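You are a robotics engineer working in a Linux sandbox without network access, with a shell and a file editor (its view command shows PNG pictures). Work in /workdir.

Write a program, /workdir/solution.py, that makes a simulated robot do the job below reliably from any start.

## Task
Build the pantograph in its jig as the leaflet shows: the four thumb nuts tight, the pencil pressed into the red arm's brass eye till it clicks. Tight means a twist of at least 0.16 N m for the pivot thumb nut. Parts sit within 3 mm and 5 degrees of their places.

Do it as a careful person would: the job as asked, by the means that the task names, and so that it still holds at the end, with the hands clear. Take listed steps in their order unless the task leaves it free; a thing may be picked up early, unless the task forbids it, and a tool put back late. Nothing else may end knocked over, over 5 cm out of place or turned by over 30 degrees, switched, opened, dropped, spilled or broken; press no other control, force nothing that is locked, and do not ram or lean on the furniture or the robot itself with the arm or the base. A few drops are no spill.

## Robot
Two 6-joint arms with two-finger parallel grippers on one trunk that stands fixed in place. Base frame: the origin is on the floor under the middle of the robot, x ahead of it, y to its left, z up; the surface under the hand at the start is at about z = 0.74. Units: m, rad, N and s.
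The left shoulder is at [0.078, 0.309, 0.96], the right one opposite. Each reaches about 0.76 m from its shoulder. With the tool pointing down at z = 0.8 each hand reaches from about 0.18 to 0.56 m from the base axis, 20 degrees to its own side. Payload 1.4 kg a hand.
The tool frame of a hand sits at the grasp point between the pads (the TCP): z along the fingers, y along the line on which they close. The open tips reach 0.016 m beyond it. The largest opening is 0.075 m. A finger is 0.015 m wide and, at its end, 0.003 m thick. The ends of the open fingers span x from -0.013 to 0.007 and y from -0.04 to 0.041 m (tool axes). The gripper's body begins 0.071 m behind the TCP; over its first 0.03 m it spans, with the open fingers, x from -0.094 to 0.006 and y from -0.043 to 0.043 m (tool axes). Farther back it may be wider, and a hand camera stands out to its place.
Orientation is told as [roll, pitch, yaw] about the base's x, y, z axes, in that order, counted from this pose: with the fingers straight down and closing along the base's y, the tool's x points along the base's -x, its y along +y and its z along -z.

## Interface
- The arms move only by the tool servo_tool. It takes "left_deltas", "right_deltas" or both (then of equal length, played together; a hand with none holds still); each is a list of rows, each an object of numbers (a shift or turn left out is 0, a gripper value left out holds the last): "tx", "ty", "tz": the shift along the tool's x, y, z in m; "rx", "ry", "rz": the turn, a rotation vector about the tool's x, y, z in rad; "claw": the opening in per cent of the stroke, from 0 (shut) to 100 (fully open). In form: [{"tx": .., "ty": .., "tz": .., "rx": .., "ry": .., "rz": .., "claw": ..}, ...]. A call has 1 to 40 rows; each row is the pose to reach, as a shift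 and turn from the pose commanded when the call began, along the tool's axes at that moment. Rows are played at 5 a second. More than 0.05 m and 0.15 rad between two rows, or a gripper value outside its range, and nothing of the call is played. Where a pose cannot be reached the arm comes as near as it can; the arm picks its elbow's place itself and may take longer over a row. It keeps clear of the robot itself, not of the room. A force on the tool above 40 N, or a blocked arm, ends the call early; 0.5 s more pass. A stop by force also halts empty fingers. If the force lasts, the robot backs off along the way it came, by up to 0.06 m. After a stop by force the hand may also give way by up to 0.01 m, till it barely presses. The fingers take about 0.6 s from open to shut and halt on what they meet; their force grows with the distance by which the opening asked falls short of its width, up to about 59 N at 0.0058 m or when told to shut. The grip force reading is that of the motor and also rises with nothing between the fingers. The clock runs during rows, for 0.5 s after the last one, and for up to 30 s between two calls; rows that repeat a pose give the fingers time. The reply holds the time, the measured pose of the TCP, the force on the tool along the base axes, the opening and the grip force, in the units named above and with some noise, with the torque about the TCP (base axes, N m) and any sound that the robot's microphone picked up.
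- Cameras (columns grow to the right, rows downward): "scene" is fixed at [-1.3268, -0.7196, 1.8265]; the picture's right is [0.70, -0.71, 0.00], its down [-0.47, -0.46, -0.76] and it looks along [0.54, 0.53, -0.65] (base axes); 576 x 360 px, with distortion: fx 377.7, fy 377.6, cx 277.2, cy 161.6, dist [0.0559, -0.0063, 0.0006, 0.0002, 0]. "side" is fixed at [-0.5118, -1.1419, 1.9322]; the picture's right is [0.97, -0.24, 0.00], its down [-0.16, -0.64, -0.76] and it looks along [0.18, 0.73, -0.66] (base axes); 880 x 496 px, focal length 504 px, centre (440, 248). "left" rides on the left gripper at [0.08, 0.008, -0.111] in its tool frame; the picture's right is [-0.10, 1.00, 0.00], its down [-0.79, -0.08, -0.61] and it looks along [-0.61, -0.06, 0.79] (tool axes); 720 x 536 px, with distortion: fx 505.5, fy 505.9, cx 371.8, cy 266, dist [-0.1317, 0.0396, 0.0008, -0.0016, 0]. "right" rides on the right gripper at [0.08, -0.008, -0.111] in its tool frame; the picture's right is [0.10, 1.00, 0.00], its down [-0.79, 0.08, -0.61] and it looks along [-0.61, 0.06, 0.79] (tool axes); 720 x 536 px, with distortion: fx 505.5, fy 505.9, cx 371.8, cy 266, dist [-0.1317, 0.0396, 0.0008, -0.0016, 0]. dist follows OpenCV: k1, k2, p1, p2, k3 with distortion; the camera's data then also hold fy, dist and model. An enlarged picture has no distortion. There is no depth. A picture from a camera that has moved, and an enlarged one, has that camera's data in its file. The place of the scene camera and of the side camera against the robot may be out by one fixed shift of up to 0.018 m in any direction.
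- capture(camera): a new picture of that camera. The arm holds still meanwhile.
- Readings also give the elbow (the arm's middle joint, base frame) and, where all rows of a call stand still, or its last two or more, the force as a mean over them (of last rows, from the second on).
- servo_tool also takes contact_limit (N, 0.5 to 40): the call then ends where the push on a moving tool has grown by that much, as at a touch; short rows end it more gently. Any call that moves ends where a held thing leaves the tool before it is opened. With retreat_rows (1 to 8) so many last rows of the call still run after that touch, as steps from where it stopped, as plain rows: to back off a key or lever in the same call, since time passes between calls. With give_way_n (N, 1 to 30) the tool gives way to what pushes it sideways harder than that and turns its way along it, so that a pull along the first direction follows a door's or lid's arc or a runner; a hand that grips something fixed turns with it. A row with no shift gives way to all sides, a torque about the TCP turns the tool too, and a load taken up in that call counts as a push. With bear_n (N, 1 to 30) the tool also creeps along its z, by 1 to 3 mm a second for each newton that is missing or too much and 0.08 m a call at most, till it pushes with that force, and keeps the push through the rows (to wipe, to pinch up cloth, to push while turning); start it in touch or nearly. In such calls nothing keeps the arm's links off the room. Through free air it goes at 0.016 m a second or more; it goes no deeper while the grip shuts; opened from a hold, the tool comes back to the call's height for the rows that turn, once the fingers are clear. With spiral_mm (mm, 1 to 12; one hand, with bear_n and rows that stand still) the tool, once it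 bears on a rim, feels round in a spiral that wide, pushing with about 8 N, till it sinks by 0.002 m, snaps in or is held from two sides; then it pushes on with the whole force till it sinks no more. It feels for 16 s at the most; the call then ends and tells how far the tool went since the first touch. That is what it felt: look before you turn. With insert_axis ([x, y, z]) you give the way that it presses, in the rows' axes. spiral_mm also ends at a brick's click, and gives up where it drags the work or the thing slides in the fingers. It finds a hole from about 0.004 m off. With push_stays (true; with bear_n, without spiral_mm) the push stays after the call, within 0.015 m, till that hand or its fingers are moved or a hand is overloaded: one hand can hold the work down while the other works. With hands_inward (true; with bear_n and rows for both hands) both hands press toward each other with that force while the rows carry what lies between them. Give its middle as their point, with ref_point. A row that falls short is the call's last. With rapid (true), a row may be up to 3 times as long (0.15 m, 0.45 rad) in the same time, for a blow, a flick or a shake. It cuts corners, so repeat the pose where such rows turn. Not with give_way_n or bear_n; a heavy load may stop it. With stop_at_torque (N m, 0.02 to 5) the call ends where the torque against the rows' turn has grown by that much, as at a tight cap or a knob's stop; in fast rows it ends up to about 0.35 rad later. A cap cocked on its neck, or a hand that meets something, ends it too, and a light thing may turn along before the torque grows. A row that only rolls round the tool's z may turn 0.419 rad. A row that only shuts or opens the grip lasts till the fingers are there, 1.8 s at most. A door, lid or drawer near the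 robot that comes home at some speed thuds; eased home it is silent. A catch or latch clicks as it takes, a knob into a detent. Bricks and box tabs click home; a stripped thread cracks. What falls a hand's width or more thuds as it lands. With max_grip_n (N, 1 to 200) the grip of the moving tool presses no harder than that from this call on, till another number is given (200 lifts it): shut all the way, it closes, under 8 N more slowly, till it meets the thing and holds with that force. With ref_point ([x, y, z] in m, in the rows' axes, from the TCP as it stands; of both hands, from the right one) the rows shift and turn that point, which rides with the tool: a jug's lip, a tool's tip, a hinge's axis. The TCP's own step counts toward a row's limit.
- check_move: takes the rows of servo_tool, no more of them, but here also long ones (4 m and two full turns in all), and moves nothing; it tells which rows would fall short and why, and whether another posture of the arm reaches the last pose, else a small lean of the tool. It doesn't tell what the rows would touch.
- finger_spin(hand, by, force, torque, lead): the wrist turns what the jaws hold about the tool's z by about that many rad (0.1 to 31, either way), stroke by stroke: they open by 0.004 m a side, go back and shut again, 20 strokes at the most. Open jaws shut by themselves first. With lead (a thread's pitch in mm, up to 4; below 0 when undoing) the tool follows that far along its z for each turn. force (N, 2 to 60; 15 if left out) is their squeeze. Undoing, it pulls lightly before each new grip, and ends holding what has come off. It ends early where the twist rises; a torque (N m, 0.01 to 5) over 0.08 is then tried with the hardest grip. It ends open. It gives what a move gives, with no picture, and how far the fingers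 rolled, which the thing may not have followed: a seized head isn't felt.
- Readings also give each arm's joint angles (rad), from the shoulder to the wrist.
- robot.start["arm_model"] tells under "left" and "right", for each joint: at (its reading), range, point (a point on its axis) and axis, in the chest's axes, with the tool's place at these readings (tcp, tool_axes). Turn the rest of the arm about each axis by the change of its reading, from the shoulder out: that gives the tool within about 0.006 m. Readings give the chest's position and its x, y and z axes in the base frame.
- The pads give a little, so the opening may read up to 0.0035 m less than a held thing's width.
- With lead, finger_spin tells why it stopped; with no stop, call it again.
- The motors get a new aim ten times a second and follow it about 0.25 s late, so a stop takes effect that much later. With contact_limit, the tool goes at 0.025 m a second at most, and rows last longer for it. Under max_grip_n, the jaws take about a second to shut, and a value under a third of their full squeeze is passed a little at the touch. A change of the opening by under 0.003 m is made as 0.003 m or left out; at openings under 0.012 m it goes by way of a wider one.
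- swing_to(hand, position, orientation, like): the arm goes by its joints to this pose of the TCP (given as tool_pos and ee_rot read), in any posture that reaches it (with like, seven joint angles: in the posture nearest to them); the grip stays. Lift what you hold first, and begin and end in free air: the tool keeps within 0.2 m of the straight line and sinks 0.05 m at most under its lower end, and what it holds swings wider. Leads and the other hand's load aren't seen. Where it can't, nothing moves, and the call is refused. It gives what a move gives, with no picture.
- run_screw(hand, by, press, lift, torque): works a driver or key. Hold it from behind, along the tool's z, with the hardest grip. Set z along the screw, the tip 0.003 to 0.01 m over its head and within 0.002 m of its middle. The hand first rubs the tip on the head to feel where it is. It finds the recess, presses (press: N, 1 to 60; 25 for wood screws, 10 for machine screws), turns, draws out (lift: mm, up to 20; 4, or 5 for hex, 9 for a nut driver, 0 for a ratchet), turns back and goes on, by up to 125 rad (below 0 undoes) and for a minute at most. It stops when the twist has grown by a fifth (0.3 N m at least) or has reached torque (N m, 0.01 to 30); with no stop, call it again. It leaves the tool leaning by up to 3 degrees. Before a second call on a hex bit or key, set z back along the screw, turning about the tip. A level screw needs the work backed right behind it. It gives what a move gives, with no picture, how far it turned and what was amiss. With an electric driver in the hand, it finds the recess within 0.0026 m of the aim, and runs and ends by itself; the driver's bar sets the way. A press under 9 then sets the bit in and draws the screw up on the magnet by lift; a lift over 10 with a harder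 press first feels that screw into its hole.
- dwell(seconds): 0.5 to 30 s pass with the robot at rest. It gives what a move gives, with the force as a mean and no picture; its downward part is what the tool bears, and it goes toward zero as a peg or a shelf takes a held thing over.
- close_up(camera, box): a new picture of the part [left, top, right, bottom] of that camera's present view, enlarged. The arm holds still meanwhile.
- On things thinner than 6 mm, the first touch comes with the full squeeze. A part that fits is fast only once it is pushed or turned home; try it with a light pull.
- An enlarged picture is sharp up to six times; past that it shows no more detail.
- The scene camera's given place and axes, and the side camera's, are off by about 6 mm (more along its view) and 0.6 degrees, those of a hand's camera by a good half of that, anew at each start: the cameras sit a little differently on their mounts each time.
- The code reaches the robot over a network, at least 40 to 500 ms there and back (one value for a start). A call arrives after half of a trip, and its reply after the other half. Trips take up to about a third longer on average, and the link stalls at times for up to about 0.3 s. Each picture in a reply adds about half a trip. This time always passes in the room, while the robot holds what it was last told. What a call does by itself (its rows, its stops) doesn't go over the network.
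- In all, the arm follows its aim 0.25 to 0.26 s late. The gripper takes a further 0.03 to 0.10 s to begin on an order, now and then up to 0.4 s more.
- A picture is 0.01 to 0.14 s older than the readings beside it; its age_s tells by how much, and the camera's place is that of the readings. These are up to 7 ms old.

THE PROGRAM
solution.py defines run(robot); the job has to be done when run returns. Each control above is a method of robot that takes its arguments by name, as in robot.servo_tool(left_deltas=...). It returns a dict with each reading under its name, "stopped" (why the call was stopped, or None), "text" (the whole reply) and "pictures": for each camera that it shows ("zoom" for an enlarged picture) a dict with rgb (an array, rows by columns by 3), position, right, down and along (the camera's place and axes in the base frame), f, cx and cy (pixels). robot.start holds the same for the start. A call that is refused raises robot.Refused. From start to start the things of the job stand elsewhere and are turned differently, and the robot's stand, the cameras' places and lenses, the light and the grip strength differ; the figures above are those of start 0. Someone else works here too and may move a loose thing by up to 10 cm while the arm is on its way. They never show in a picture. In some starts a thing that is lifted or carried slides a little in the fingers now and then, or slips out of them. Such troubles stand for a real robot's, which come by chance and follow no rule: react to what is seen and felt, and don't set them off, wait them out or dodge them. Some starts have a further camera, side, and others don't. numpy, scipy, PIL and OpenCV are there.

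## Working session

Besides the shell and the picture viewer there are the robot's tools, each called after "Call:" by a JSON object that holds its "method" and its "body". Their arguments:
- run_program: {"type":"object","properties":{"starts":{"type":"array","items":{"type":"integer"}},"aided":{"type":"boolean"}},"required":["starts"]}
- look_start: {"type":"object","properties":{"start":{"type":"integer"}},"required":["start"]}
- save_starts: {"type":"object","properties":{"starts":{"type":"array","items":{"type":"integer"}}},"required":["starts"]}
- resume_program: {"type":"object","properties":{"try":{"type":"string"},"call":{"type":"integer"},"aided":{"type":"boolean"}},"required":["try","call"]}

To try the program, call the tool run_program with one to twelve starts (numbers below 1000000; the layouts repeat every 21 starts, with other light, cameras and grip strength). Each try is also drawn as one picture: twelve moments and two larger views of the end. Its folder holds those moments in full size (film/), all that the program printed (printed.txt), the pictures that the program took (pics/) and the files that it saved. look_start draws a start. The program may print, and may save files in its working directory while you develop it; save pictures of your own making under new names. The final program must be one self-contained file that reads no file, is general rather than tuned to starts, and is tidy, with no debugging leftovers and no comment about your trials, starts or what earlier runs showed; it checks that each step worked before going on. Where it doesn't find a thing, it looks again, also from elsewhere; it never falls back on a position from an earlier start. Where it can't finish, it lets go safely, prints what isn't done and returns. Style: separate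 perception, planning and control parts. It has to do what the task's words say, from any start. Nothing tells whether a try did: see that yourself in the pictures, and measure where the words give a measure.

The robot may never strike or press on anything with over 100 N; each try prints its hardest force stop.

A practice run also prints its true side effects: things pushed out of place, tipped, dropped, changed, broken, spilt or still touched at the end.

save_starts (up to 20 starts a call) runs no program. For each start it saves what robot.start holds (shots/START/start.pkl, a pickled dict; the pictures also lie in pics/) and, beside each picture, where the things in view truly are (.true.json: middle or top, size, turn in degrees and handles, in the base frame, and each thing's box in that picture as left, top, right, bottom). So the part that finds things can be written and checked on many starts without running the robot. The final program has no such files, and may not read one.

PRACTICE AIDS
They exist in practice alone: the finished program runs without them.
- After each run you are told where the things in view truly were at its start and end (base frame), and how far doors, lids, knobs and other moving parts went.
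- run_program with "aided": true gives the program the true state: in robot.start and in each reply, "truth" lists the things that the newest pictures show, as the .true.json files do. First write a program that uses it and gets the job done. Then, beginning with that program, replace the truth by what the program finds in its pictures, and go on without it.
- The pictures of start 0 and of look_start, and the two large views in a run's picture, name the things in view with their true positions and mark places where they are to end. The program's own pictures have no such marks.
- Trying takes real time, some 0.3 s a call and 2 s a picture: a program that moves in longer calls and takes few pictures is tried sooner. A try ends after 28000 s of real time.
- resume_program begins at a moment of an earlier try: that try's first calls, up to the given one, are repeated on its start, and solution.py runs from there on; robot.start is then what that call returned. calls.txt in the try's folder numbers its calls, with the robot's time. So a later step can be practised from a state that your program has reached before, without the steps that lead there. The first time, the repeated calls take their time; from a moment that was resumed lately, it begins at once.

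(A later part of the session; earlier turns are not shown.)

```bash
cd /workdir && cat src/80_worker.py
```

```text
# ----------------------------------------------------------------------------
# Control: looking around, going about, and taking things
# ----------------------------------------------------------------------------

STOCK = {"pivot post": 3, "tracer post": 1, "anchor block": 1, "anchor arm": 1, "link arm": 2, "pencil arm": 1,
         "thumb nut": 4, "pencil in stand": 1, "post holder": 1}
LOOKOUTS = {"right": ((-0.07, -0.32), (0.08, -0.38), (0.27, -0.34), (0.29, -0.1), (-0.03, -0.1)),
            "left": ((0.29, 0.03), (0.1, 0.34), (-0.03, 0.05))}
SMALL_KINDS = tuple(kind for kind in STOCK if kind not in BARS)
GRASP_WITHIN = np.array([0.0015, 0.0015, 0.0015, 0.03, 0.03, 0.03])


def kinds_like(kind):
    """The kinds that are looked for together with one."""
    return BARS if kind in BARS else SMALL_KINDS + ("pencil",) * (kind == "pencil")


def zoom_box(picture, point, scale):
    """The part of a whole picture that shows a point's surroundings at a given number of pixels per metre."""
    size = np.array([picture.width, picture.height])
    half = size / 2 * np.clip(picture.scale(point) / scale, 0.2, 1)
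    centre = np.clip(picture.project(point), half, size - half)
    return np.r_[centre - half, centre + half]


def within_reach(arm, tool, planned, pad):
    """A tool pose as it is or, at the edge of the reach, turned about its pads toward the pose that was planned."""
    for share in (0, 0.5, 1):
        target = turned(tool, rotvec(planned[:3, :3] @ tool[:3, :3].T) * share, apply(tool, pad))
        if norm(arm.reachable(target) - target) < 0.0035:
            return target
    raise Trouble("the part is out of reach")


class Worker:
    def __init__(self, robot):
        self.arms = [Arm(robot, "right"), Arm(robot, "left")]
        self.scene, self.origins = Scene(), {}
        self.random, self.misses = np.random.default_rng(0), 0

    def look(self, arm):
        picture = self.scene.view(arm, arm.picture())
        self.scene.locate_hand(arm, picture)
        return picture

    def look_closely(self, arm, picture, point, scale):
        if scale < 1.3 * picture.scale(point):
            return picture
        return self.scene.view(arm, arm.picture(zoom_box(picture, point, scale)))

    def clear_way(self, arm):
        for other in self.arms:
            if other is not arm and not other.parked:
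                self.park(other)

    def travel(self, arm, goal, opening=None):
        """Takes a hand to the goal's joint angles, with the other one out of the way."""
        self.clear_way(arm)
        self.fly(arm, goal, opening)

    def fly(self, arm, goal, opening=None):
        if arm.parked or not arm.in_step:
            arm.synchronise()
        arm.parked = False
        route = [goal] if self.scene.jig is None or arm.calibration.last_fix is None else transit(
            arm, Terrain(self.scene, arm.held), goal, max(arm.opening, opening or 0))
        arm.run(route, opening)

    def park(self, arm):
        self.fly(arm, arm.home)
        arm.parked = True

    def go_and_look(self, arm, point, distance=0.33, yaws=None, opening=STROKE, steepness=(0, 1)):
        terrain = Terrain(self.scene, arm.held) if arm.calibration.last_fix else None
        goal = view_pose(arm, terrain, point, distance, yaws, steepness)
        if goal is None:
            return None
        self.travel(arm, goal, None if arm.held else opening)
        return self.look(arm)

    def calibrate(self, arm):
        """Finds the jig with an arm's camera, and the fingers in front of it."""
        side = -arm.chain.side
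        spots = [(x, y, TABLE) for x in (0.45, 0.36, 0.56) for y in (0.1, 0.33, -0.08, 0.22)]
        if self.scene.jig is not None:
            spots = 4 * [apply(self.scene.jig, (0.08, 0.05 * side, 0))]
        for spot in spots:
            self.go_and_look(arm, spot + self.random.uniform(-1, 1, 3) * (0.03, 0.03, 0), 0.38)
            if arm.calibration.last_fix:
                break
        else:
            raise Trouble(f"the {arm.name} camera does not find the jig")
        for turn in (0.5, -0.4, 0):
            pictures = []
            for opening, swing in ((STROKE, turn), (0, -turn)):
                spot = apply(self.scene.jig, (0.05, 0.09 * side, 0))
                self.go_and_look(arm, spot, 0.27, [heading(spot - arm.chain.shoulder) + swing], opening)
                pictures.append((arm.last_picture, arm.opening))
            if locate_fingers(arm, pictures):
                return
        raise Trouble(f"the {arm.name} camera does not find the fingers")

    def survey(self, arms, kinds, enough):
        """Looks over the table, then from other sides and with the fingers otherwise, till enough is found."""
        first = not self.scene.things
        for variation, opening in ((not first, STROKE), (1, 0), (1, STROKE)):
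            for arm, (x, y) in ((arm, spot) for arm in arms for spot in LOOKOUTS[arm.name]):
                if variation and enough():
                    return
                dx, dy, turn = self.random.uniform(-1, 1, 3) * (0.05, 0.05, 0.8) * variation
                point = apply(self.scene.jig, (x + dx, y + dy, -JIG_THICKNESS))
                yaws = heading(point - arm.chain.shoulder) + turn + np.linspace(-0.3, 0.3, 3)
                picture = self.go_and_look(arm, point, yaws=yaws, opening=opening) or self.go_and_look(arm, point)
                if picture is not None:
                    self.scene.search(arm, picture, kinds)

    def prepare(self):
        for arm in self.arms:
            raised = shifted(arm.pose, Z * (1.04 - arm.pose[2, 3]))
            arm.run([np.clip(arm.motors(raised), *JOINT_RANGE.T), arm.home])
            arm.parked = True
        for arm in self.arms[::-1]:
            self.calibrate(arm)
        self.survey(self.arms, STOCK, lambda: all(len(self.scene.loose(kind)) >= count for kind, count in STOCK.items()))

    def inspect(self, arm, thing, tool=None):
        """Searches a thing's neighbourhood from close by, from the side on which it is to be taken. Tells what it saw."""
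        yaw = heading(thing.middle - arm.chain.shoulder) if tool is None else heading(tool[:3, 1]) - np.pi / 2
        yaws = yaw + (0, 0.6, -0.6)[self.misses % 3] + np.linspace(-0.3, 0.3, 5)
        distance = 0.3 if thing.kind in BARS else 0.21
        picture = (self.go_and_look(arm, thing.middle, distance, yaws, steepness=(0.68, 1))
                   or self.go_and_look(arm, thing.middle, distance, steepness=(0.68, 1)))
        score, thing.score, seen = thing.score, 0, []
        if picture is not None:
            picture = self.look_closely(arm, picture, thing.middle, 500 / distance)
            seen = self.scene.search(arm, picture, kinds_like(thing.kind))
        self.misses = 0 if thing in seen else self.misses + 1
        if self.misses:
            thing.score = score
            self.scene.doubt(thing)
        return seen

    def seek(self, kinds, point, enough):
        """Searches round a point from several sides, till enough is found."""
        arm = self.nearest_arm(point)
        for turn, distance in ((0, 0.33), (0.6, 0.28), (-0.6, 0.28)):
            if not enough():
                yaws = heading(point - arm.chain.shoulder) + turn + np.linspace(-0.2, 0.2, 3)
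                picture = self.go_and_look(arm, point, distance, yaws)
                if picture is not None:
                    self.scene.search(arm, picture, kinds)

    def views_of(self, arm, thing, place, turns):
        """Close pictures of a place from the given sides; a side of None is where the hand stands."""
        middle = apply(place, thing.shape.middle)
        for turn in turns:
            if turn is None:
                picture = self.look(arm)
            else:
                yaws = heading(middle - arm.chain.shoulder) + turn + np.linspace(-0.2, 0.2, 3)
                picture = self.go_and_look(arm, middle, 0.3 if thing.kind in BARS else 0.2, yaws, steepness=(0.5, 0.75))
            if picture is not None:
                yield picture if thing.kind in BARS else self.look_closely(arm, picture, middle, 4300)

    def nearest_arm(self, point):
        return min(self.arms, key=lambda arm: norm(point - arm.chain.shoulder) + 0.05 * arm.parked)

    def examine(self, arm, thing):
        """Measures a loose thing between the open fingers."""
        picture = self.look(arm)
        if thing.kind not in BARS:
            picture = self.look_closely(arm, picture, thing.middle, 4300)
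        fit = self.scene.measure(picture, self.scene.materials(arm, picture), thing)
        if fit and fit.support < 0.5:
            self.scene.doubt(thing)
            raise Trouble(f"the {thing.kind} is not where it was")
        if fit:
            thing.pose = fit.pose

    def take_hold(self, thing, move):
        """Shuts the fingers on a thing. Tells the pose at which the tool was aimed."""
        arm, grasp = move.arm, move.grasp
        opening, pad = grasp.width + FINGER_ROOM, apply(inv(grasp.tool), grasp.point)
        planned = thing.pose @ grasp.tool
        self.travel(arm, arm.motors(shifted(planned, Z * HOVER)), opening)
        arm.move(shifted(planned, Z * 0.022), 0.012)
        self.examine(arm, thing)
        ideal = thing.pose @ grasp.tool
        target = within_reach(arm, ideal, planned, pad)
        arm.settle(shifted(target, Z * 0.02), GRASP_WITHIN * (1.5, 1.5, 4, 1.5, 1.5, 1.5), pad)
        arm.run(arm.lowering(arm.poise(target, pad, GRASP_WITHIN, 0.006), pad))
        arm.grip(0)
        if arm.empty or not (grasp.rough or arm.spans(grasp.width)):
            width = arm.opening
            arm.grip(max(opening, width + FINGER_ROOM))
            raise Trouble(f"the fingers closed to {width:.4f} m on the {thing.kind}")
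        slip = to_twist(inv(arm.pose @ pose(pad)) @ ideal @ pose(pad)) * (1, 0, 1, 0, 1, 0)
        arm.held, arm.grasp, arm.hold = thing, grasp, pose(pad) @ from_twist(slip) @ pose(-pad) @ inv(grasp.tool)
        if thing.kind not in self.origins or not self.scene.on_board(thing.middle):
            self.origins[thing.kind.removesuffix(" in stand")] = thing.pose
        return target

    def pick(self, thing, move):
        tool = self.take_hold(thing, move)
        if thing.kind == "pencil in stand":
            self.scene.things.append(Thing("pencil stand", thing.pose))
            thing.kind = "pencil"
            move.arm.rise(0.06, 0.005, tool)
        else:
            move.arm.rise(HOVER, start=tool)

    def drag(self, thing, plan):
        """Draws a thing nearer with the fingertips on its top. An upright one is only brushed, as it will topple."""
        arm, tip, planned = plan.press.arm, plan.press.tip, thing.middle
        self.travel(arm, arm.motors(shifted(plan.tools[0], Z * 0.025)), 0)
        self.examine(arm, thing)
        tools = [shifted(tool, thing.middle - planned - Z * 0.008) for tool in plan.tools]
        route = arm.lowering(arm.poise(tools[0], tip, GRASP_WITHIN, 0.018), tip)
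        force = 0 if thing.pose[2, 2] > 0.9 else 2.5
        arm.run(route + [arm.motors(tool) for tool in tools[:1] + tools], point=tip,
                forces=np.outer([0] * len(route) + [0.5] + [1] * len(tools), -Z * force))
        thing.pose = shifted(thing.pose, apply(tools[-1], tip) - apply(tools[0], tip))
        arm.rise(HOVER)

    def lean_on(self, plan, force=8):
        """Sets the shut fingertips on the work, and leaves them pressing on it."""
        arm = plan.arm
        self.fly(arm, arm.motors(shifted(plan.tool, Z * HOVER)), 0)
        self.look(arm)
        route = arm.lowering(arm.poise(plan.tool, plan.tip, GRASP_WITHIN, 0.01), plan.tip)
        arm.run(route + route[-1:] * 4, forces=np.outer([0] * len(route) + [0.3, 0.7, 1, 1], -Z * force), point=plan.tip)

    def press(self, point):
        """Presses a point of the work down. Tells which arm did it."""
        plan = plan_press(self.scene, self.arms, point)
        if plan is None:
            raise Trouble("no hand can press the work down")
        self.clear_way(plan.arm)
        self.lean_on(plan)
        plan.arm.rise(HOVER)
        return plan.arm

    def check_hold(self, arm):
        """Measures the hand against the jig, and the held thing against the hand."""
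        if arm.empty:
            raise Trouble(f"the {arm.held.kind} slipped out of the fingers")
        picture = self.look(arm)
        if arm.grasp.rough:
            return
        data = arm.last_picture
        if arm.held.kind not in BARS:
            data = arm.picture(zoom_box(picture, apply(arm.held.pose, arm.held.shape.middle), 6000))
        fit = locate_held(arm, data)
        if fit.support > 0.55:
            arm.hold = fit.pose

    def carry(self, arm, goal):
        """Brings the held thing over a goal, and measures how it is held."""
        self.travel(arm, arm.motors(shifted(goal, Z * 0.04) @ inv(arm.hold)))
        self.check_hold(arm)

    def let_go(self, arm):
        arm.held.pose, arm.held = arm.load, None
        arm.grip(arm.grasp.width + FINGER_ROOM)
        arm.rise(HOVER)

    def lay_down(self, arm, goal):
        arm.work([(shifted(goal, Z * 0.008), 0 * Z, 4), (shifted(goal, -Z * 0.002), 0 * Z, 4)], arm.held.shape.middle)
```

```bash
cd /workdir && cat src/64_planner.py
```

```text
# ----------------------------------------------------------------------------
# Planning: which hand takes a part, how, and by which way
# ----------------------------------------------------------------------------

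Move = namedtuple("Move", "cost strain arm grasp goal final")
Strokes = namedtuple("Strokes", "cost arm lean first last")
Press = namedtuple("Press", "cost arm tool tip")
Drag = namedtuple("Drag", "press tools")
HOVER = 0.045
CRUISE = TABLE + 0.095
FINGER_ROOM = 0.012
NUT_OPENING = NUT_WIDTH + 0.02
PRESS_DEPTH = 0.001
AWKWARD = 9
ON_SIDE = ry(np.pi / 2)


def cheapest(options):
    return min((option for option in options if np.isfinite(option.cost)), key=lambda option: option.cost, default=None)


def posture_cost(arm, tools):
    """How awkward tool poses are for an arm: more where it has had trouble, and infinite out of its reach."""
    q = arm.calibration.motors(tools)
    room = joint_room(q)
    lean = np.arccos(np.clip(-tools[:, 2, 2], -1, 1))
    cost = 0.8 * lean ** 2 + 0.15 * q[:, 5] ** 2 + 2 * np.clip(1 - room / 0.12, 0, 1) + np.clip(1.2 - q[:, 2], 0, 1) ** 2 * 2
    cost[room <= 0] = np.inf
    for T in arm.troubles:
        alike = np.einsum("nab,ab->n", tools[:, :3, :3], T[:3, :3]) > 1 + 2 * np.cos(0.3)
        cost += 2 * (alike & (np.linalg.norm(tools[:, :3, 3] - T[:3, 3], axis=1) < 0.06))
    rearmost = (tools[:, 0, :3] @ HAND_OUTLINE.T).min(1) + tools[:, 0, 3] - arm.chain.shoulder[0]
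    for k in np.flatnonzero((room > 0) & (rearmost < 0.18)):
        gap = arm.chain.body_room(q[k])
        cost[k] += np.interp(gap, (0.012, 0.035), (3, 0)) if gap > 0.012 else np.inf
    return cost


def hand_costs(arm, terrain, tools, opening):
    costs = posture_cost(arm, tools)
    reached = np.isfinite(costs)
    if reached.any():
        costs[reached] += terrain.crowding(tools[reached], opening)
    return costs


def sight_cost(tool):
    """The camera measures an upright post in the fingers well only from its side, which it sees as the hand leans."""
    return np.interp(-tool[2, 0], (-0.4, -0.15, 0, 0.35), (10, 4, 1.5, 0))


def holding_costs(arm, terrain, kind, poses):
    """The cost of each grasp on a part at each pose, at its best symmetry, and that symmetry."""
    grasps, symmetries = grasps_of(kind), symmetries_of(kind)
    tools = np.array(poses)[:, None, None] @ symmetries @ np.array([grasp.tool for grasp in grasps])[:, None]
    costs = np.full(tools.shape[:3], np.inf)
    fit = (abs(tools[..., 2, 1]) < 0.2) & (tools[..., 2, 2] < -0.3)
    raised = tools[fit].copy()
    raised[:, 2, 3] += HOVER
    costs[fit] = posture_cost(arm, tools[fit]) + 0.3 * posture_cost(arm, raised)
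    widths = np.array([grasp.width for grasp in grasps])[:, None]
    for width in np.unique(widths):
        chosen = np.isfinite(costs) & (widths == width)
        if chosen.any():
            costs[chosen] += terrain.crowding(tools[chosen], width + FINGER_ROOM)
    return costs.min(2), costs.argmin(2)


def relay_poses(scene, terrain, kind, attitude):
    """Places on the jig, or on the arms in it, where a part can be put down: upright, or in an attitude at any yaw."""
    shape, poses = SHAPES[kind], []
    if kind in BARS:
        turns, spots = [rz(np.pi + a) for a in np.radians([-40, -20, 0, 12, 24, 36])], (0.07, 0.107, 0.14)
        spots = itertools.product(spots, np.arange(-0.12, 0.121, 0.015))
    else:
        turns = [np.eye(3)] if attitude is None else [rz(a) @ attitude for a in np.arange(12) * np.pi / 6]
        spots = itertools.product((0.025, 0.107, 0.19), (-0.15, -0.075, 0, 0.075, 0.15))
    for (x, y), R in itertools.product(spots, turns):
        T = scene.jig @ pose(np.array([x, y, 0]) - R @ shape.middle * (1, 1, 0), R)
        points = apply(T, shape.skin)
        points[:, 2] -= points[:, 2].min()
        rise = -terrain.over(points * (1, 1, 0))
        floor = rise[:, 3].max()
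        bearing = points[rise[:, 0] > floor - 0.0015]
        if kind in BARS:
            along = (bearing - apply(T, shape.middle)) @ T[:3, 0]
            steady = len(along) and min(along.max(), -along.min()) > 0.035 and floor < TABLE + SHOULDER + ARM_THICKNESS + 0.002
        else:
            sockets = np.linalg.norm(points[:, None, :2] - apply(scene.jig, list(SEAT.values()))[:, :2], axis=2)
            steady = len(bearing) == len(points) and sockets.min() > 0.025 and floor < scene.jig[2, 3] + 0.002
        if steady:
            poses.append(shifted(T, Z * (floor - apply(T, shape.corners)[:, 2].min())))
    return poses


def plan_move(scene, arms, thing, goal):
    """The first move of the cheapest way to bring a thing to its goal, with up to two relays, or None.

    The pencil is better put in by the right hand, as the left one can then hold the frame down.
    """
    terrain, kind = Terrain(scene, thing), thing.kind.removesuffix(" in stand")
    grasps, symmetries = grasps_of(kind), symmetries_of(kind)
    base = np.array([2 + grasp.cost for grasp in grasps])
    for relays in (False, True):
        poses = [terrain.rested(thing.shape, thing.pose), goal]
        if relays:
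            poses += relay_poses(scene, terrain, kind, ON_SIDE if kind in POSTS + ("pencil",) else None)
        if relays and thing.pose[2, 2] < -0.9:
            poses += relay_poses(scene, terrain, kind, ON_SIDE)
        costs, turns = map(np.array, zip(*(holding_costs(arm, terrain, kind, poses) for arm in arms)))
        if kind in POSTS:
            costs[:, 1] += [sight_cost(goal @ grasp.tool) for grasp in grasps]
        if kind == "pencil":
            costs[:, 1] += [[4 * (arm.name == "left")] for arm in arms]
        left = np.where(np.arange(len(poses)) == 1, 0, np.inf)
        for _ in range(2):
            onward = (costs + left[:, None]).min(1)
            left = np.minimum(left, (costs + onward[:, None] + base + 1).min((0, 2)))
            left[0] = np.inf
        total = costs[:, :1] + costs + left[:, None] + base
        a, p, g = np.unravel_index(total.argmin(), total.shape)
        if total[a, p, g] < (np.inf if relays else 8):
            first, second = symmetries[turns[a, 0, g]], symmetries[turns[a, p, g]]
            grasp = grasps[g]._replace(tool=first @ grasps[g].tool, point=apply(first, grasps[g].point))
            return Move(total[a, p, g], costs[a, 0, g], arms[a], grasp, poses[p] @ second @ inv(first), p == 1)
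        if np.isinf(costs[:, 0]).all():
            break
    return None


def plan_set_down(scene, arm):
    """Where the held thing is best put down just as it is held, or None."""
    terrain = Terrain(scene, arm.held)
    poses = relay_poses(scene, terrain, arm.held.kind, arm.load[:3, :3])
    costs = hand_costs(arm, terrain, np.array(poses) @ inv(arm.hold), arm.grasp.width + FINGER_ROOM) if poses else [np.inf]
    return poses[np.argmin(costs)] if np.isfinite(min(costs)) else None


def plan_pinch(scene, arms, thing):
    """A rough pinch of any part of a thing that is hard to grasp, to bring it onto the jig, or None."""
    terrain, options = Terrain(scene, thing), []
    start = terrain.rested(thing.shape, thing.pose)
    for arm, yaw, lean, spin in itertools.product(arms, np.linspace(-0.9, 0.9, 13), np.radians([20, 35, *range(44, 72, 3)]),
                                                  (0, -0.4, 0.4, -0.75, 0.75)):
        R = tool_turn(heading(thing.middle - arm.chain.shoulder) + yaw, lean) @ rz(spin)
        points = apply(start, thing.shape.fine_skin) @ R
        tips = np.unique(np.round(points * (1, 0, 1) / 0.002), axis=0) * 0.002 + (0, points[:, 1].mean(), -0.011)
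        tools = np.tile(pose(R=R), (len(tips), 1, 1))
        tools[:, :3, 3] = tips @ R.T
        reached = joint_room(arm.calibration.motors(tools)) > 0
        if not reached.any():
            continue
        tips, tools = tips[reached], tools[reached]
        tips[:, 1], widths, leeway = pinches(points, tips)
        tools[:, :3, 3] = tips @ R.T
        widths = np.ceil(widths / 0.004) * 0.004
        for width in np.unique(widths[(leeway > 0) & (widths < STROKE - FINGER_ROOM)]):
            chosen = (leeway > 0) & (widths == width)
            costs = hand_costs(arm, terrain, tools[chosen], width + FINGER_ROOM) + 6 / leeway[chosen] + 3 * abs(spin) + 20 * width
            tool = inv(start) @ tools[chosen][costs.argmin()]
            grasp = Grasp(tool, apply(tool, Z * 0.011), width, False, 0, True)
            options.append(Move(AWKWARD + costs.min(), costs.min(), arm, grasp, None, False))
    return cheapest(options)


def plan_touch(arms, terrain, thing):
    """How the ends of the shut fingers are best laid on top of a thing at the edge of the reach, or None."""
    points = apply(thing.pose, thing.shape.fine_skin)
    top = points[points[:, 2] > points[:, 2].max() - 0.001].mean(0)
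    ends = np.array([point for point in hand_points(0)[0] if point[2] > 0.008])
    options = []
    for arm, yaw, lean, spin in itertools.product(arms, (0, -0.15, 0.15), np.radians(np.arange(30, 81, 2)), (0, -1.57, 1.57)):
        outward = heading(top - arm.chain.shoulder)
        R = tool_turn(outward + yaw, lean) @ rz(spin)
        tip = np.average(ends, 0, np.exp(-ends @ R[2] / 0.0015))
        past = np.array([0.005, 0.002, 0, -0.002, -0.004])
        tools = np.array([pose(top + level(outward) * distance - R @ tip, R) for distance in past])
        costs = hand_costs(arm, terrain, tools, 0) - 500 * past
        options.append(Press(costs.min(), arm, tools[costs.argmin()], tip))
    return cheapest(options)


def plan_drag(scene, arms, thing):
    """How a thing that is too far away to be grasped is drawn nearer by the fingertips, or None."""
    terrain = Terrain(scene, thing)
    press = plan_touch(arms, terrain, thing)
    if press is None:
        return None
    shoulder, points, ways = press.arm.chain.shoulder, apply(thing.pose, thing.shape.skin), []
    floor = terrain.over(points * (1, 1, 0))[:, 0].max()
    for direction in heading(shoulder - thing.middle) + np.radians(np.arange(-85, 86, 5)):
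        tools = [press.tool]
        for length in np.arange(0.01, 0.165, 0.01):
            shift = level(direction) * length
            turn = wrap(heading(thing.middle + shift - shoulder) - heading(thing.middle - shoulder))
            tools = tools + [shifted(turned(press.tool, Z * turn, thing.middle), shift)]
            if (terrain.over((points + shift) * (1, 1, 0))[:, 1].min() < floor - 0.004
                    or np.isinf(hand_costs(press.arm, terrain, tools[-1][None], 0)[0])):
                break
            ways.append((shifted(thing.pose, shift), length, tools))
    if not ways:
        return None
    ends, lengths, routes = zip(*ways)
    holding = holding_costs(press.arm, terrain, thing.kind.removesuffix(" in stand"), ends)[0].min(1)
    distance = np.linalg.norm(np.array(ends)[:, :2, 3] - shoulder[:2], axis=1)
    return Drag(press, routes[np.argmin(np.minimum(holding + 20 * np.array(lengths), 30 * distance + 2 * np.array(lengths)))])


def can_hold(arm, terrain, T):
    """Whether the hand has room and reach to hold its load at T, give or take a little."""
    return np.isfinite(hand_costs(arm, terrain, (shifted(T, Z * 0.003) @ inv(arm.hold))[None], arm.opening)[0])


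def plan_press(scene, arms, point):
    """How the shut fingertips are best set on a point, or None."""
    terrain, options = Terrain(scene), []
    for arm in arms:
        tools = np.array([pad_tool(point + Z * 0.004, lean, heading(point - arm.chain.shoulder) + yaw, PRESS_DEPTH)
                          for yaw in np.linspace(-1.2, 1.2, 9) for lean in LEANS[3:13]])
        costs = hand_costs(arm, terrain, tools, 0) + arm.parked
        tool = shifted(tools[costs.argmin()], -Z * 0.004)
        options.append(Press(costs.min(), arm, tool, apply(inv(tool), point)))
    return cheapest(options)


def plan_strokes(scene, arms, nut, middle):
    """The arm, the lean and the yaws between which a nut on its stud is best turned, or None."""
    terrain, yaws, options = Terrain(scene, nut), np.arange(2.6, -2.6, -0.05), []
    for arm, lean in itertools.product(arms, LEANS[LEANS > -0.2]):
        tools = np.array([pad_tool(middle, lean, yaw, WHEEL_DEPTH) for yaw in yaws])
        costs = hand_costs(arm, terrain, tools, NUT_OPENING)
        for count in (4, 6, 8, 10, 13, 16, 20, 25, 30, 36, 44, 52, 60):
            windows = np.lib.stride_tricks.sliding_window_view(costs, count + 1)
            totals = 0.5 * (windows.max(1) + windows.mean(1)) + 90 / count
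            best = totals.argmin()
            options.append(Strokes(totals[best], arm, lean, yaws[best], yaws[best + count]))
    return cheapest(options)


def transit(arm, terrain, goal, opening):
    """A route to the goal's joint angles on which the hand and its load pass over everything."""
    points = np.vstack(hand_points(opening) + ((apply(arm.hold, arm.held.shape.skin),) if arm.held else ()))
    speed = arm.chain.jacobian((arm.q + goal) / 2) @ (goal - arm.q)
    count = int(max(norm(speed[:3]) / 0.03, norm(speed[3:]) / 0.1, abs(goal - arm.q).max() / 0.12)) + 1
    route = np.linspace(arm.q, goal, count + 1)
    tools = np.array([arm.calibration.tool(q, 0) for q in route])
    room = np.array([terrain.over(apply(T, points))[:, -1].min() for T in tools])
    if count > 1:
        lowest = np.array([apply(T, points)[:, 2].min() for T in tools])
        under_way = np.linalg.norm(tools[:, None, :2, 3] - tools[[0, -1], :2, 3], axis=2).min(1) > 0.05
        lift = np.clip(np.maximum(0.025 - room, (CRUISE - lowest) * under_way), 0, 0.3)
        lift = np.max(lift[:, None] - 0.015 * abs(np.arange(count + 1) - np.arange(count + 1)[:, None]), 0)
        route = [q if rise <= 0 else np.clip(arm.motors(shifted(T, Z * rise)), *JOINT_RANGE.T)
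                 for q, T, rise in zip(route, tools, lift)]
    return list(route) + [goal]


def view_pose(arm, terrain, point, distance, yaws=None, steepness=(0, 1)):
    """Joint angles from which the hand's camera looks down on a point, or None.

    It stays farther off where it has to, or where the sine of its line of sight would leave the range of steepness.
    """
    mount = arm.calibration.mount
    sight = unit(mount[:3, :3] @ (0, -0.2, 1))
    yaws = heading(point - arm.chain.shoulder) + np.linspace(-1.2, 1.2, 9) if yaws is None else yaws
    turns = [tool_turn(yaw, lean) for yaw in yaws for lean in np.linspace(-0.3, 1, 14)]
    steps = (0, 0.04, 0.08, 0.12, 0.16, 0.2)
    tools = np.array([pose(point - R @ (mount[:3, 3] + sight * (distance + farther)), R) for farther in steps for R in turns])
    fall = -tools[:, 2, :3] @ sight
    costs = 40 * np.repeat(steps, len(turns)) - 1.5 * fall + 40 * abs(fall - np.clip(fall, *steepness))
    if terrain:
        costs += hand_costs(arm, terrain, tools, STROKE)
    else:
        costs += np.where(tools[:, 2, 3] > TABLE + 0.16, posture_cost(arm, tools), np.inf)
    return arm.calibration.motors(tools[costs.argmin()]) if np.isfinite(costs.min()) else None
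```

```bash
cd /workdir && cat src/70_arm.py src/62_grasps.py
```

```text
# ----------------------------------------------------------------------------
# Control: one arm. Its joints are springs with friction, so each is aimed past its goal.
# ----------------------------------------------------------------------------

STIFFNESS = np.array([80, 75, 80, 10, 10, 10.0])
LAG = np.array([6.5, 8, 9, 12, 12.5, 12]) / 1000
LAG_BY_LOAD = np.array([0, 1.7, 1.2, 4, 4, 0]) / 1000
SAG_BY_LOAD = np.array([0, -0.3, -0.5, 2, 0, 0]) / 1000
SCATTER = np.array([1.8, 3.5, 5, 3, 2.2, 2.2]) / 1000
STRAIGHTEST = 0.49
SHOULDER_JOINT = np.eye(6)[1]
HOME = np.array([-0.6, 0.0, 1.55, 1.35, np.pi / 2, 0])
SUBSETS = np.array(list(itertools.product((False, True), repeat=6)))


class Trouble(Exception):
    """A step did not go as planned."""


class Stop(Trouble):
    """The robot ended a move early."""


def servo_row(step, opening):
    row = dict(zip(("tx", "ty", "tz", "rx", "ry", "rz"), map(float, to_twist(step))))
    return row if opening is None else dict(row, claw=float(np.clip(100 * opening / STROKE, 0, 100)))


def fewest_joints(J, miss):
    """A step of the joints against a miss. Each joint that moves adds its scatter, so few are used."""
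    options = []
    for subset in SUBSETS[1:]:
        step, used = np.zeros(6), J[:, subset]
        step[subset] = np.linalg.solve(used.T @ used + np.eye(subset.sum()) / 0.05 ** 2, used.T @ miss)
        options.append((norm(miss - J @ step) ** 2 + norm(used * SCATTER[subset]) ** 2 + 0.01 * subset.sum(), step))
    return min(options, key=lambda option: option[0])[1]


class Arm:
    def __init__(self, robot, name):
        start = robot.start
        self.robot, self.name = robot, name
        first, second = start["arm_model"][name]["point"][:2]
        self.chain = Chain(-1 if name == "left" else 1, np.add(start["chest position"], [*first[:2], second[2]]))
        self.q, self.slack, self.clicked = np.delete(start[name + "_joint angles"], 2), np.zeros(6), False
        self.read(start)
        self.aim = self.q.copy()
        mount = inv(self.chain.tool(self.q)) @ reported_pose(start["pictures"][name])
        self.calibration = Calibration(self.chain, mount)
        self.held = self.hold = self.grasp = self.last_picture = None
        self.home, self.parked, self.in_step, self.troubles = HOME, False, True, []

    @property
    def pose(self):
        return self.calibration.tool(self.q, self.slack)

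    @property
    def load(self):
        """The pose of the held thing."""
        return self.pose @ self.hold

    @property
    def empty(self):
        return self.opening < 0.002

    def spans(self, width):
        """Whether the shut fingers have something of this width between them."""
        return abs(self.opening + 0.001 - width) < 0.003

    def read(self, reply, route=()):
        """Takes in a reply's readings. route is the way that the joints were meant to come."""
        q = np.delete(reply[self.name + "_joint angles"], 2)
        T = self.chain.tool(q)
        R = Rotation.from_euler("xyz", reply[self.name + "_ee_rot"]).as_matrix() @ DOWN
        miss = np.r_[reply[self.name + "_tool_pos"] - T[:3, 3], rotvec(R @ T[:3, :3].T)]
        weight = np.r_[5, 5, 5, 1, 1, 1]
        J = self.chain.jacobian(q) * weight[:, None]
        self.arrive(q + np.linalg.solve(J.T @ J + np.eye(6), J.T @ (miss * weight)), route)
        self.opening = reply[self.name + "_opening"]
        self.push = reply[self.name + "_contact_force"][2]
        self.clicked |= any(word in str(reply.get("heard")) for word in ("click", "snap"))

    def arrive(self, q, route=()):
        slack = np.clip(self.slack - (q - self.q) / PLAY, -1, 1)
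        for point in route:
            slack = np.where(abs(q - point) > 0.012, np.sign(point - q), slack)
        self.q, self.slack = q, slack

    def picture(self, box=None):
        if box is None:
            data = self.robot.capture(camera=self.name)["pictures"][self.name]
        else:
            data = self.robot.close_up(camera=self.name, box=[int(side) for side in box])["pictures"]["zoom"]
        self.arrive(self.chain.joints(reported_pose(data) @ inv(self.calibration.mount)))
        self.last_picture = data
        return data

    def play(self, aims, opening=None, route=(), **options):
        """Plays joint aims as rows, with further rows where a step is too long. There is one opening, or one for each aim."""
        steps, last, pace = [], self.aim, 2 if options.get("rapid") else 1
        for aim, width in zip(np.clip(aims, *HARD_RANGE.T), np.broadcast_to(opening, len(aims))):
            speeds = [self.chain.jacobian(q) @ (aim - last) for q in (last, (last + aim) / 2, aim)]
            count = int(max(max(norm(v[:3]) / 0.046, norm(v[3:]) / 0.14) for v in speeds) / pace) + 1
            steps += [(q, width) for q in np.linspace(last, aim, count + 1)[1:]]
            last = aim
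        while steps:
            batch, steps, origin = steps[:40], steps[40:], inv(self.chain.tool(self.aim))
            rows = [servo_row(origin @ self.chain.tool(aim), width) for aim, width in batch]
            reply = self.robot.servo_tool(**{self.name + "_deltas": rows}, **options)
            self.aim = batch[-1][0]
            self.read(reply, route)
            if reply["stopped"] or "out of reach" in reply["text"]:
                self.synchronise()
                raise Stop(f"the {self.name} arm was stopped: {reply['stopped'] or 'out of reach'}")

    def synchronise(self):
        """Rows count from the commanded pose, which stops and shortfalls change: this sets it outright."""
        self.aim = np.clip(self.q + self.lead(self.q, 0), *HARD_RANGE.T)
        T = self.chain.tool(self.aim)
        orientation = Rotation.from_matrix(T[:3, :3] @ DOWN).as_euler("xyz")
        self.in_step = False
        with contextlib.suppress(self.robot.Refused):
            self.read(self.robot.swing_to(hand=self.name, position=T[:3, 3].tolist(), orientation=orientation.tolist(),
                                          like=np.insert(self.aim, 2, 0).tolist()))
            self.in_step = True

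    def lead(self, q, direction):
        """How far past its goal each joint has to be aimed; direction runs from -1 to 1."""
        load = self.chain.weight(q)
        return SAG_BY_LOAD * load + direction * (LAG + LAG_BY_LOAD * abs(load))

    def run(self, route, opening=None, forces=None, point=(0, 0, 0), fingers_first=False, **options):
        """Takes the joints along a route. forces, one for each step, are to act at a point of the tool.

        Where the fingers open first, the arm stops pushing before they do.
        """
        trail, aims, pause = self.q, [], []
        for k, q in enumerate(route):
            trail = q - np.clip(q - trail, -0.004, 0.004)
            direction = (q - trail) / 0.004
            aims.append(q + self.lead(q, direction) + self.calibration.x[Calibration.SLACK] * direction)
            if forces is not None:
                aims[-1] = aims[-1] + self.chain.jacobian(q, point)[:3].T @ forces[k] / STIFFNESS
        aims += aims[-1:]
        if fingers_first:
            pause = [self.q + self.lead(self.q, 0)] * (2 if opening > self.opening else 0)
            aims = (pause[:1] or [self.aim]) + aims
        self.play(pause + aims, [None] * len(pause) + [opening] * len(aims), route[:-1], **options)

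    def lowering(self, drop, point):
        """A route on which the shoulder alone lowers a point of the tool."""
        turn = -drop / self.chain.jacobian(self.q, point)[2, 1]
        return [self.q + SHOULDER_JOINT * turn * k for k in ((0.3, 0.65, 1, 1) if drop else (0,))]

    def work(self, stages, point, drop=0.0):
        """Lowers the held thing by drop, then takes it through stages.

        A stage is the thing's pose (None to stay), the force at its point by then, and a number of rows.
        """
        point = apply(self.hold, point)
        route = self.lowering(drop, point)
        forces = [0 * Z] * len(route)
        start = self.calibration.tool(route[-1], self.slack) @ self.hold
        for T, force, count in stages:
            shares = np.linspace(0, 1, count + 1)[1:]
            route += [route[-1] if T is None else self.motors(between(start, T, k) @ inv(self.hold)) for k in shares]
            forces += [forces[-1] + (force - forces[-1]) * k for k in shares]
            start = start if T is None else T
        self.run(route, forces=forces, point=point)

    def reachable(self, T):
        """T, drawn in toward the shoulder where the arm would come too near to being straight."""
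        inward = unit((self.chain.shoulder - T[:3, 3]) * (1, 1, 0))
        nearer = (shifted(T, inward * distance) for distance in np.arange(0, 0.1, 0.001))
        return next((other for other in nearer if self.calibration.motors(other)[2] > STRAIGHTEST), T)

    def motors(self, T):
        return self.calibration.motors(self.reachable(T))

    def line(self, T, step=0.02):
        """The joints' route for a straight move of the tool."""
        start, miss = self.pose, self.miss(T)
        count = int(max(norm(miss[:3]), 0.3 * norm(miss[3:])) / step) + 1
        return [self.motors(between(start, T, k)) for k in np.linspace(0, 1, count + 1)[1:]]

    def move(self, T, step=0.02, **options):
        self.run(self.line(T, step), **options)

    def rise(self, height, step=0.012, start=None, **options):
        self.move(shifted(self.pose if start is None else start, Z * height), step, **options)

    def miss(self, T, point=(0, 0, 0)):
        """The shift of a point of the tool and the turn that are left to reach T, in the base's axes."""
        now = self.pose
        return np.r_[apply(T, point) - apply(now, point), rotvec(T[:3, :3] @ now[:3, :3].T)]

    def settle(self, T, within, point=(0, 0, 0), landing=False, tries=8):
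        """Nudges the joints till the tool is within the given shifts and turns of T.

        When landing, it is enough that the shoulder alone can bring it there.
        """
        T = self.reachable(T)
        for attempt in range(tries + 1):
            miss, J = self.miss(T, point), self.chain.jacobian(self.q, point)
            if landing:
                arc = J[:, 1] / J[2, 1]
                miss, J = miss - arc * miss[2], J - np.outer(arc, J[2])
            miss, J = miss / within, J / within[:, None]
            if norm(miss) < 1 + 0.1 * attempt or attempt == tries:
                return norm(miss)
            step = fewest_joints(J, miss)
            direction = np.sign(step) * (abs(step) > 0.0005)
            step += self.calibration.x[Calibration.SLACK] * (self.slack + direction) * abs(direction)
            aim = self.q + step + self.lead(self.q, direction)
            self.play([aim + direction * np.clip((self.aim + 0.7 * step - aim) * direction, 0, 0.015)])

    def poise(self, T, point, within, height=0.005):
        """Brings the held thing, or else the tool, over T so that the shoulder alone can lower it there. Tells how far."""
        tool, point = (T @ inv(self.hold), apply(self.hold, point)) if self.held else (T, point)
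        q = self.motors(tool)
        self.move(self.calibration.tool(q + SHOULDER_JOINT * height / self.chain.jacobian(q, point)[2, 1], 0), 0.008)
        self.settle(tool, within, point, landing=True)
        return -self.miss(tool, point)[2]

    def grip(self, opening, force=200):
        self.run([], opening, fingers_first=True, max_grip_n=force)

# ----------------------------------------------------------------------------
# Planning: how each part may be held
# ----------------------------------------------------------------------------

Grasp = namedtuple("Grasp", "tool point width round cost rough", defaults=[False])
TIP_OUTLINE = np.array([(7.3, 12.8), (-7, 15), (-31, -16), (7.5, -16)]) / 1000
WHEEL_DEPTH = 0.005
LYING = (-np.pi / 2, np.pi / 2)
LEANS = np.radians([-42, -32, -20, -10, 0, 10, 20, 28, 35, 41, 46, 50, 54, 58, 62, 65, 68, 71])


def pad_point(lean, depth):
    """The middle of a leaning pad, at a given height over its lowest corner."""
    height = TIP_OUTLINE @ (np.sin(lean), np.cos(lean))
    height = height.max() - height - depth
    ends = [a + (b - a) * p / (p - q) for a, b, p, q in zip(TIP_OUTLINE, np.roll(TIP_OUTLINE, 1, 0), height, np.roll(height, 1))
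            if p * q < 0]
    tip = TIP_OUTLINE[:2].mean(0)
    x, z = np.mean([tip + (end - tip) * min(1, 0.02 / norm(end - tip)) for end in ends], 0)
    return np.array([x, 0, z])


def grasps_at(point, width, depth, is_round, yaws=(0,), cost=0.0, tips=(0,)):
    """Grasps at a point of a part, for all leans and for each angle by which the part may have tipped over."""
    point = np.array(point, float)
    found = []
    for tip, yaw, lean in itertools.product(tips, yaws, LEANS):
        R = tool_turn(yaw, lean + tip)
        found.append(Grasp(pose(point - R @ pad_point(lean, depth), R), point, width, is_round, cost))
    return found


def pad_tool(point, lean, yaw, depth):
    """The tool's pose with the middle of its pads at a point, and their lowest corner a given depth under it."""
    R = tool_turn(yaw, lean)
    return pose(point - R @ pad_point(lean, depth), R)


def pinches(points, tips):
    """For places of the TCP, how the pads would close on points; all is in the tool's axes.

    Tells the middle and the width of what they catch, and how far off they may be and still find it about as wide.
    """
    planes = ConvexHull(TIP_OUTLINE).equations
    outside = (points[:, ::2] @ planes[:, :2].T + planes[:, 2] - (tips[:, ::2] @ planes[:, :2].T)[:, None]).max(2)
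    widest, *cores = (np.array([np.where(outside < edge, side * points[:, 1], -9).max(1) for side in (1, -1)])
                      for edge in (0.002, -0.002, -0.003, -0.004, -0.005))
    leeway = sum((core > -9).all(0) & (widest - core < 0.003).all(0) for core in cores)
    return (widest[0] - widest[1]) / 2, widest.sum(0), leeway


def clear_of_block(grasps):
    """Grasps on a lying post's stud, slid along it till the fingers are well clear of the block, unless that is too far."""
    for grasp in grasps:
        x, _, z = apply(grasp.tool, FINGER_SKINS[0]).T
        slide = max(SHOULDER + 0.006 - z[abs(x) < 0.012].min(), 0)
        if slide < 0.0055:
            yield grasp._replace(tool=shifted(grasp.tool, Z * slide))


@functools.cache
def grasps_of(kind):
    quarter = np.arange(6) * np.pi / 12
    if kind in POSTS:
        return [*grasps_at(Z * 0.045, 0.006, 0.009, True, quarter, 0.6), *grasps_at(Z * 0.026, 0.018, 0.005, False),
                *clear_of_block(grasps_at(Z * 0.046, 0.006, 0.006, True, cost=2, tips=LYING)),
                *grasps_at(Z * 0.025, 0.018, 0.005, False, cost=0.2, tips=LYING),
                *grasps_at(Z * 0.019, 0.018, 0.005, False, tips=LYING)]
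    if kind == "anchor block":
        return [*grasps_at(Z * 0.04, 0.006, 0.007, True, quarter, 1), *grasps_at(Z * 0.026, 0.032, 0.005, False),
                *grasps_at(Z * 0.025, 0.032, 0.005, False, tips=LYING), *grasps_at(Z * 0.017, 0.032, 0.005, False, tips=LYING)]
    if kind == "thumb nut":
        return [*grasps_at(Z * WHEEL, NUT_WIDTH, WHEEL_DEPTH, True),
                *grasps_at(Z * WHEEL, NUT_WIDTH, WHEEL_DEPTH, True, cost=6, tips=LYING),
                *grasps_at(Z * (WHEEL - 0.001), NUT_WIDTH, 0.004, True, cost=6, tips=[np.pi])]
    if kind in BARS:
        # The camera should look steeply down on one hole, a little behind the fingers.
        offsets = {-0.028: 0, -0.04: 0.4, 0.02: 4} if kind == "link arm" else {0.03: 0, 0.042: 0.2, -0.098: 2.5, -0.035: 4}
        return sum((grasps_at((way * x, 0, z), 0.018, depth, False, (np.arccos(way),), cost + shallow)
                    for way in (1, -1) for x, cost in offsets.items()
                    for z, depth, shallow in ((0.003, 0.006, 0), (0.004, 0.003, 1.5))), [])
    return [*grasps_at(Z * 0.072, 0.008, 0.008, True), *grasps_at(Z * 0.066, 0.008, 0.004, True, cost=0.5, tips=LYING),
            *grasps_at(Z * 0.047, 0.016, 0.005, True, tips=LYING)]


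@functools.cache
def symmetries_of(kind):
    """The turns about its own axis that leave a part as it is."""
    count = 1 if kind in BARS else 4 if kind in PEGS else 24
    return np.array([pose(R=rz(2 * np.pi * k / count)) for k in range(count)])


def nearest_alike(kind, T, other):
    """Of the poses in which a part looks as at T, the nearest to another."""
    alike = T @ symmetries_of(kind)
    return alike[np.einsum("nab,ab->n", alike[:, :3, :3], other[:3, :3]).argmax()]
```

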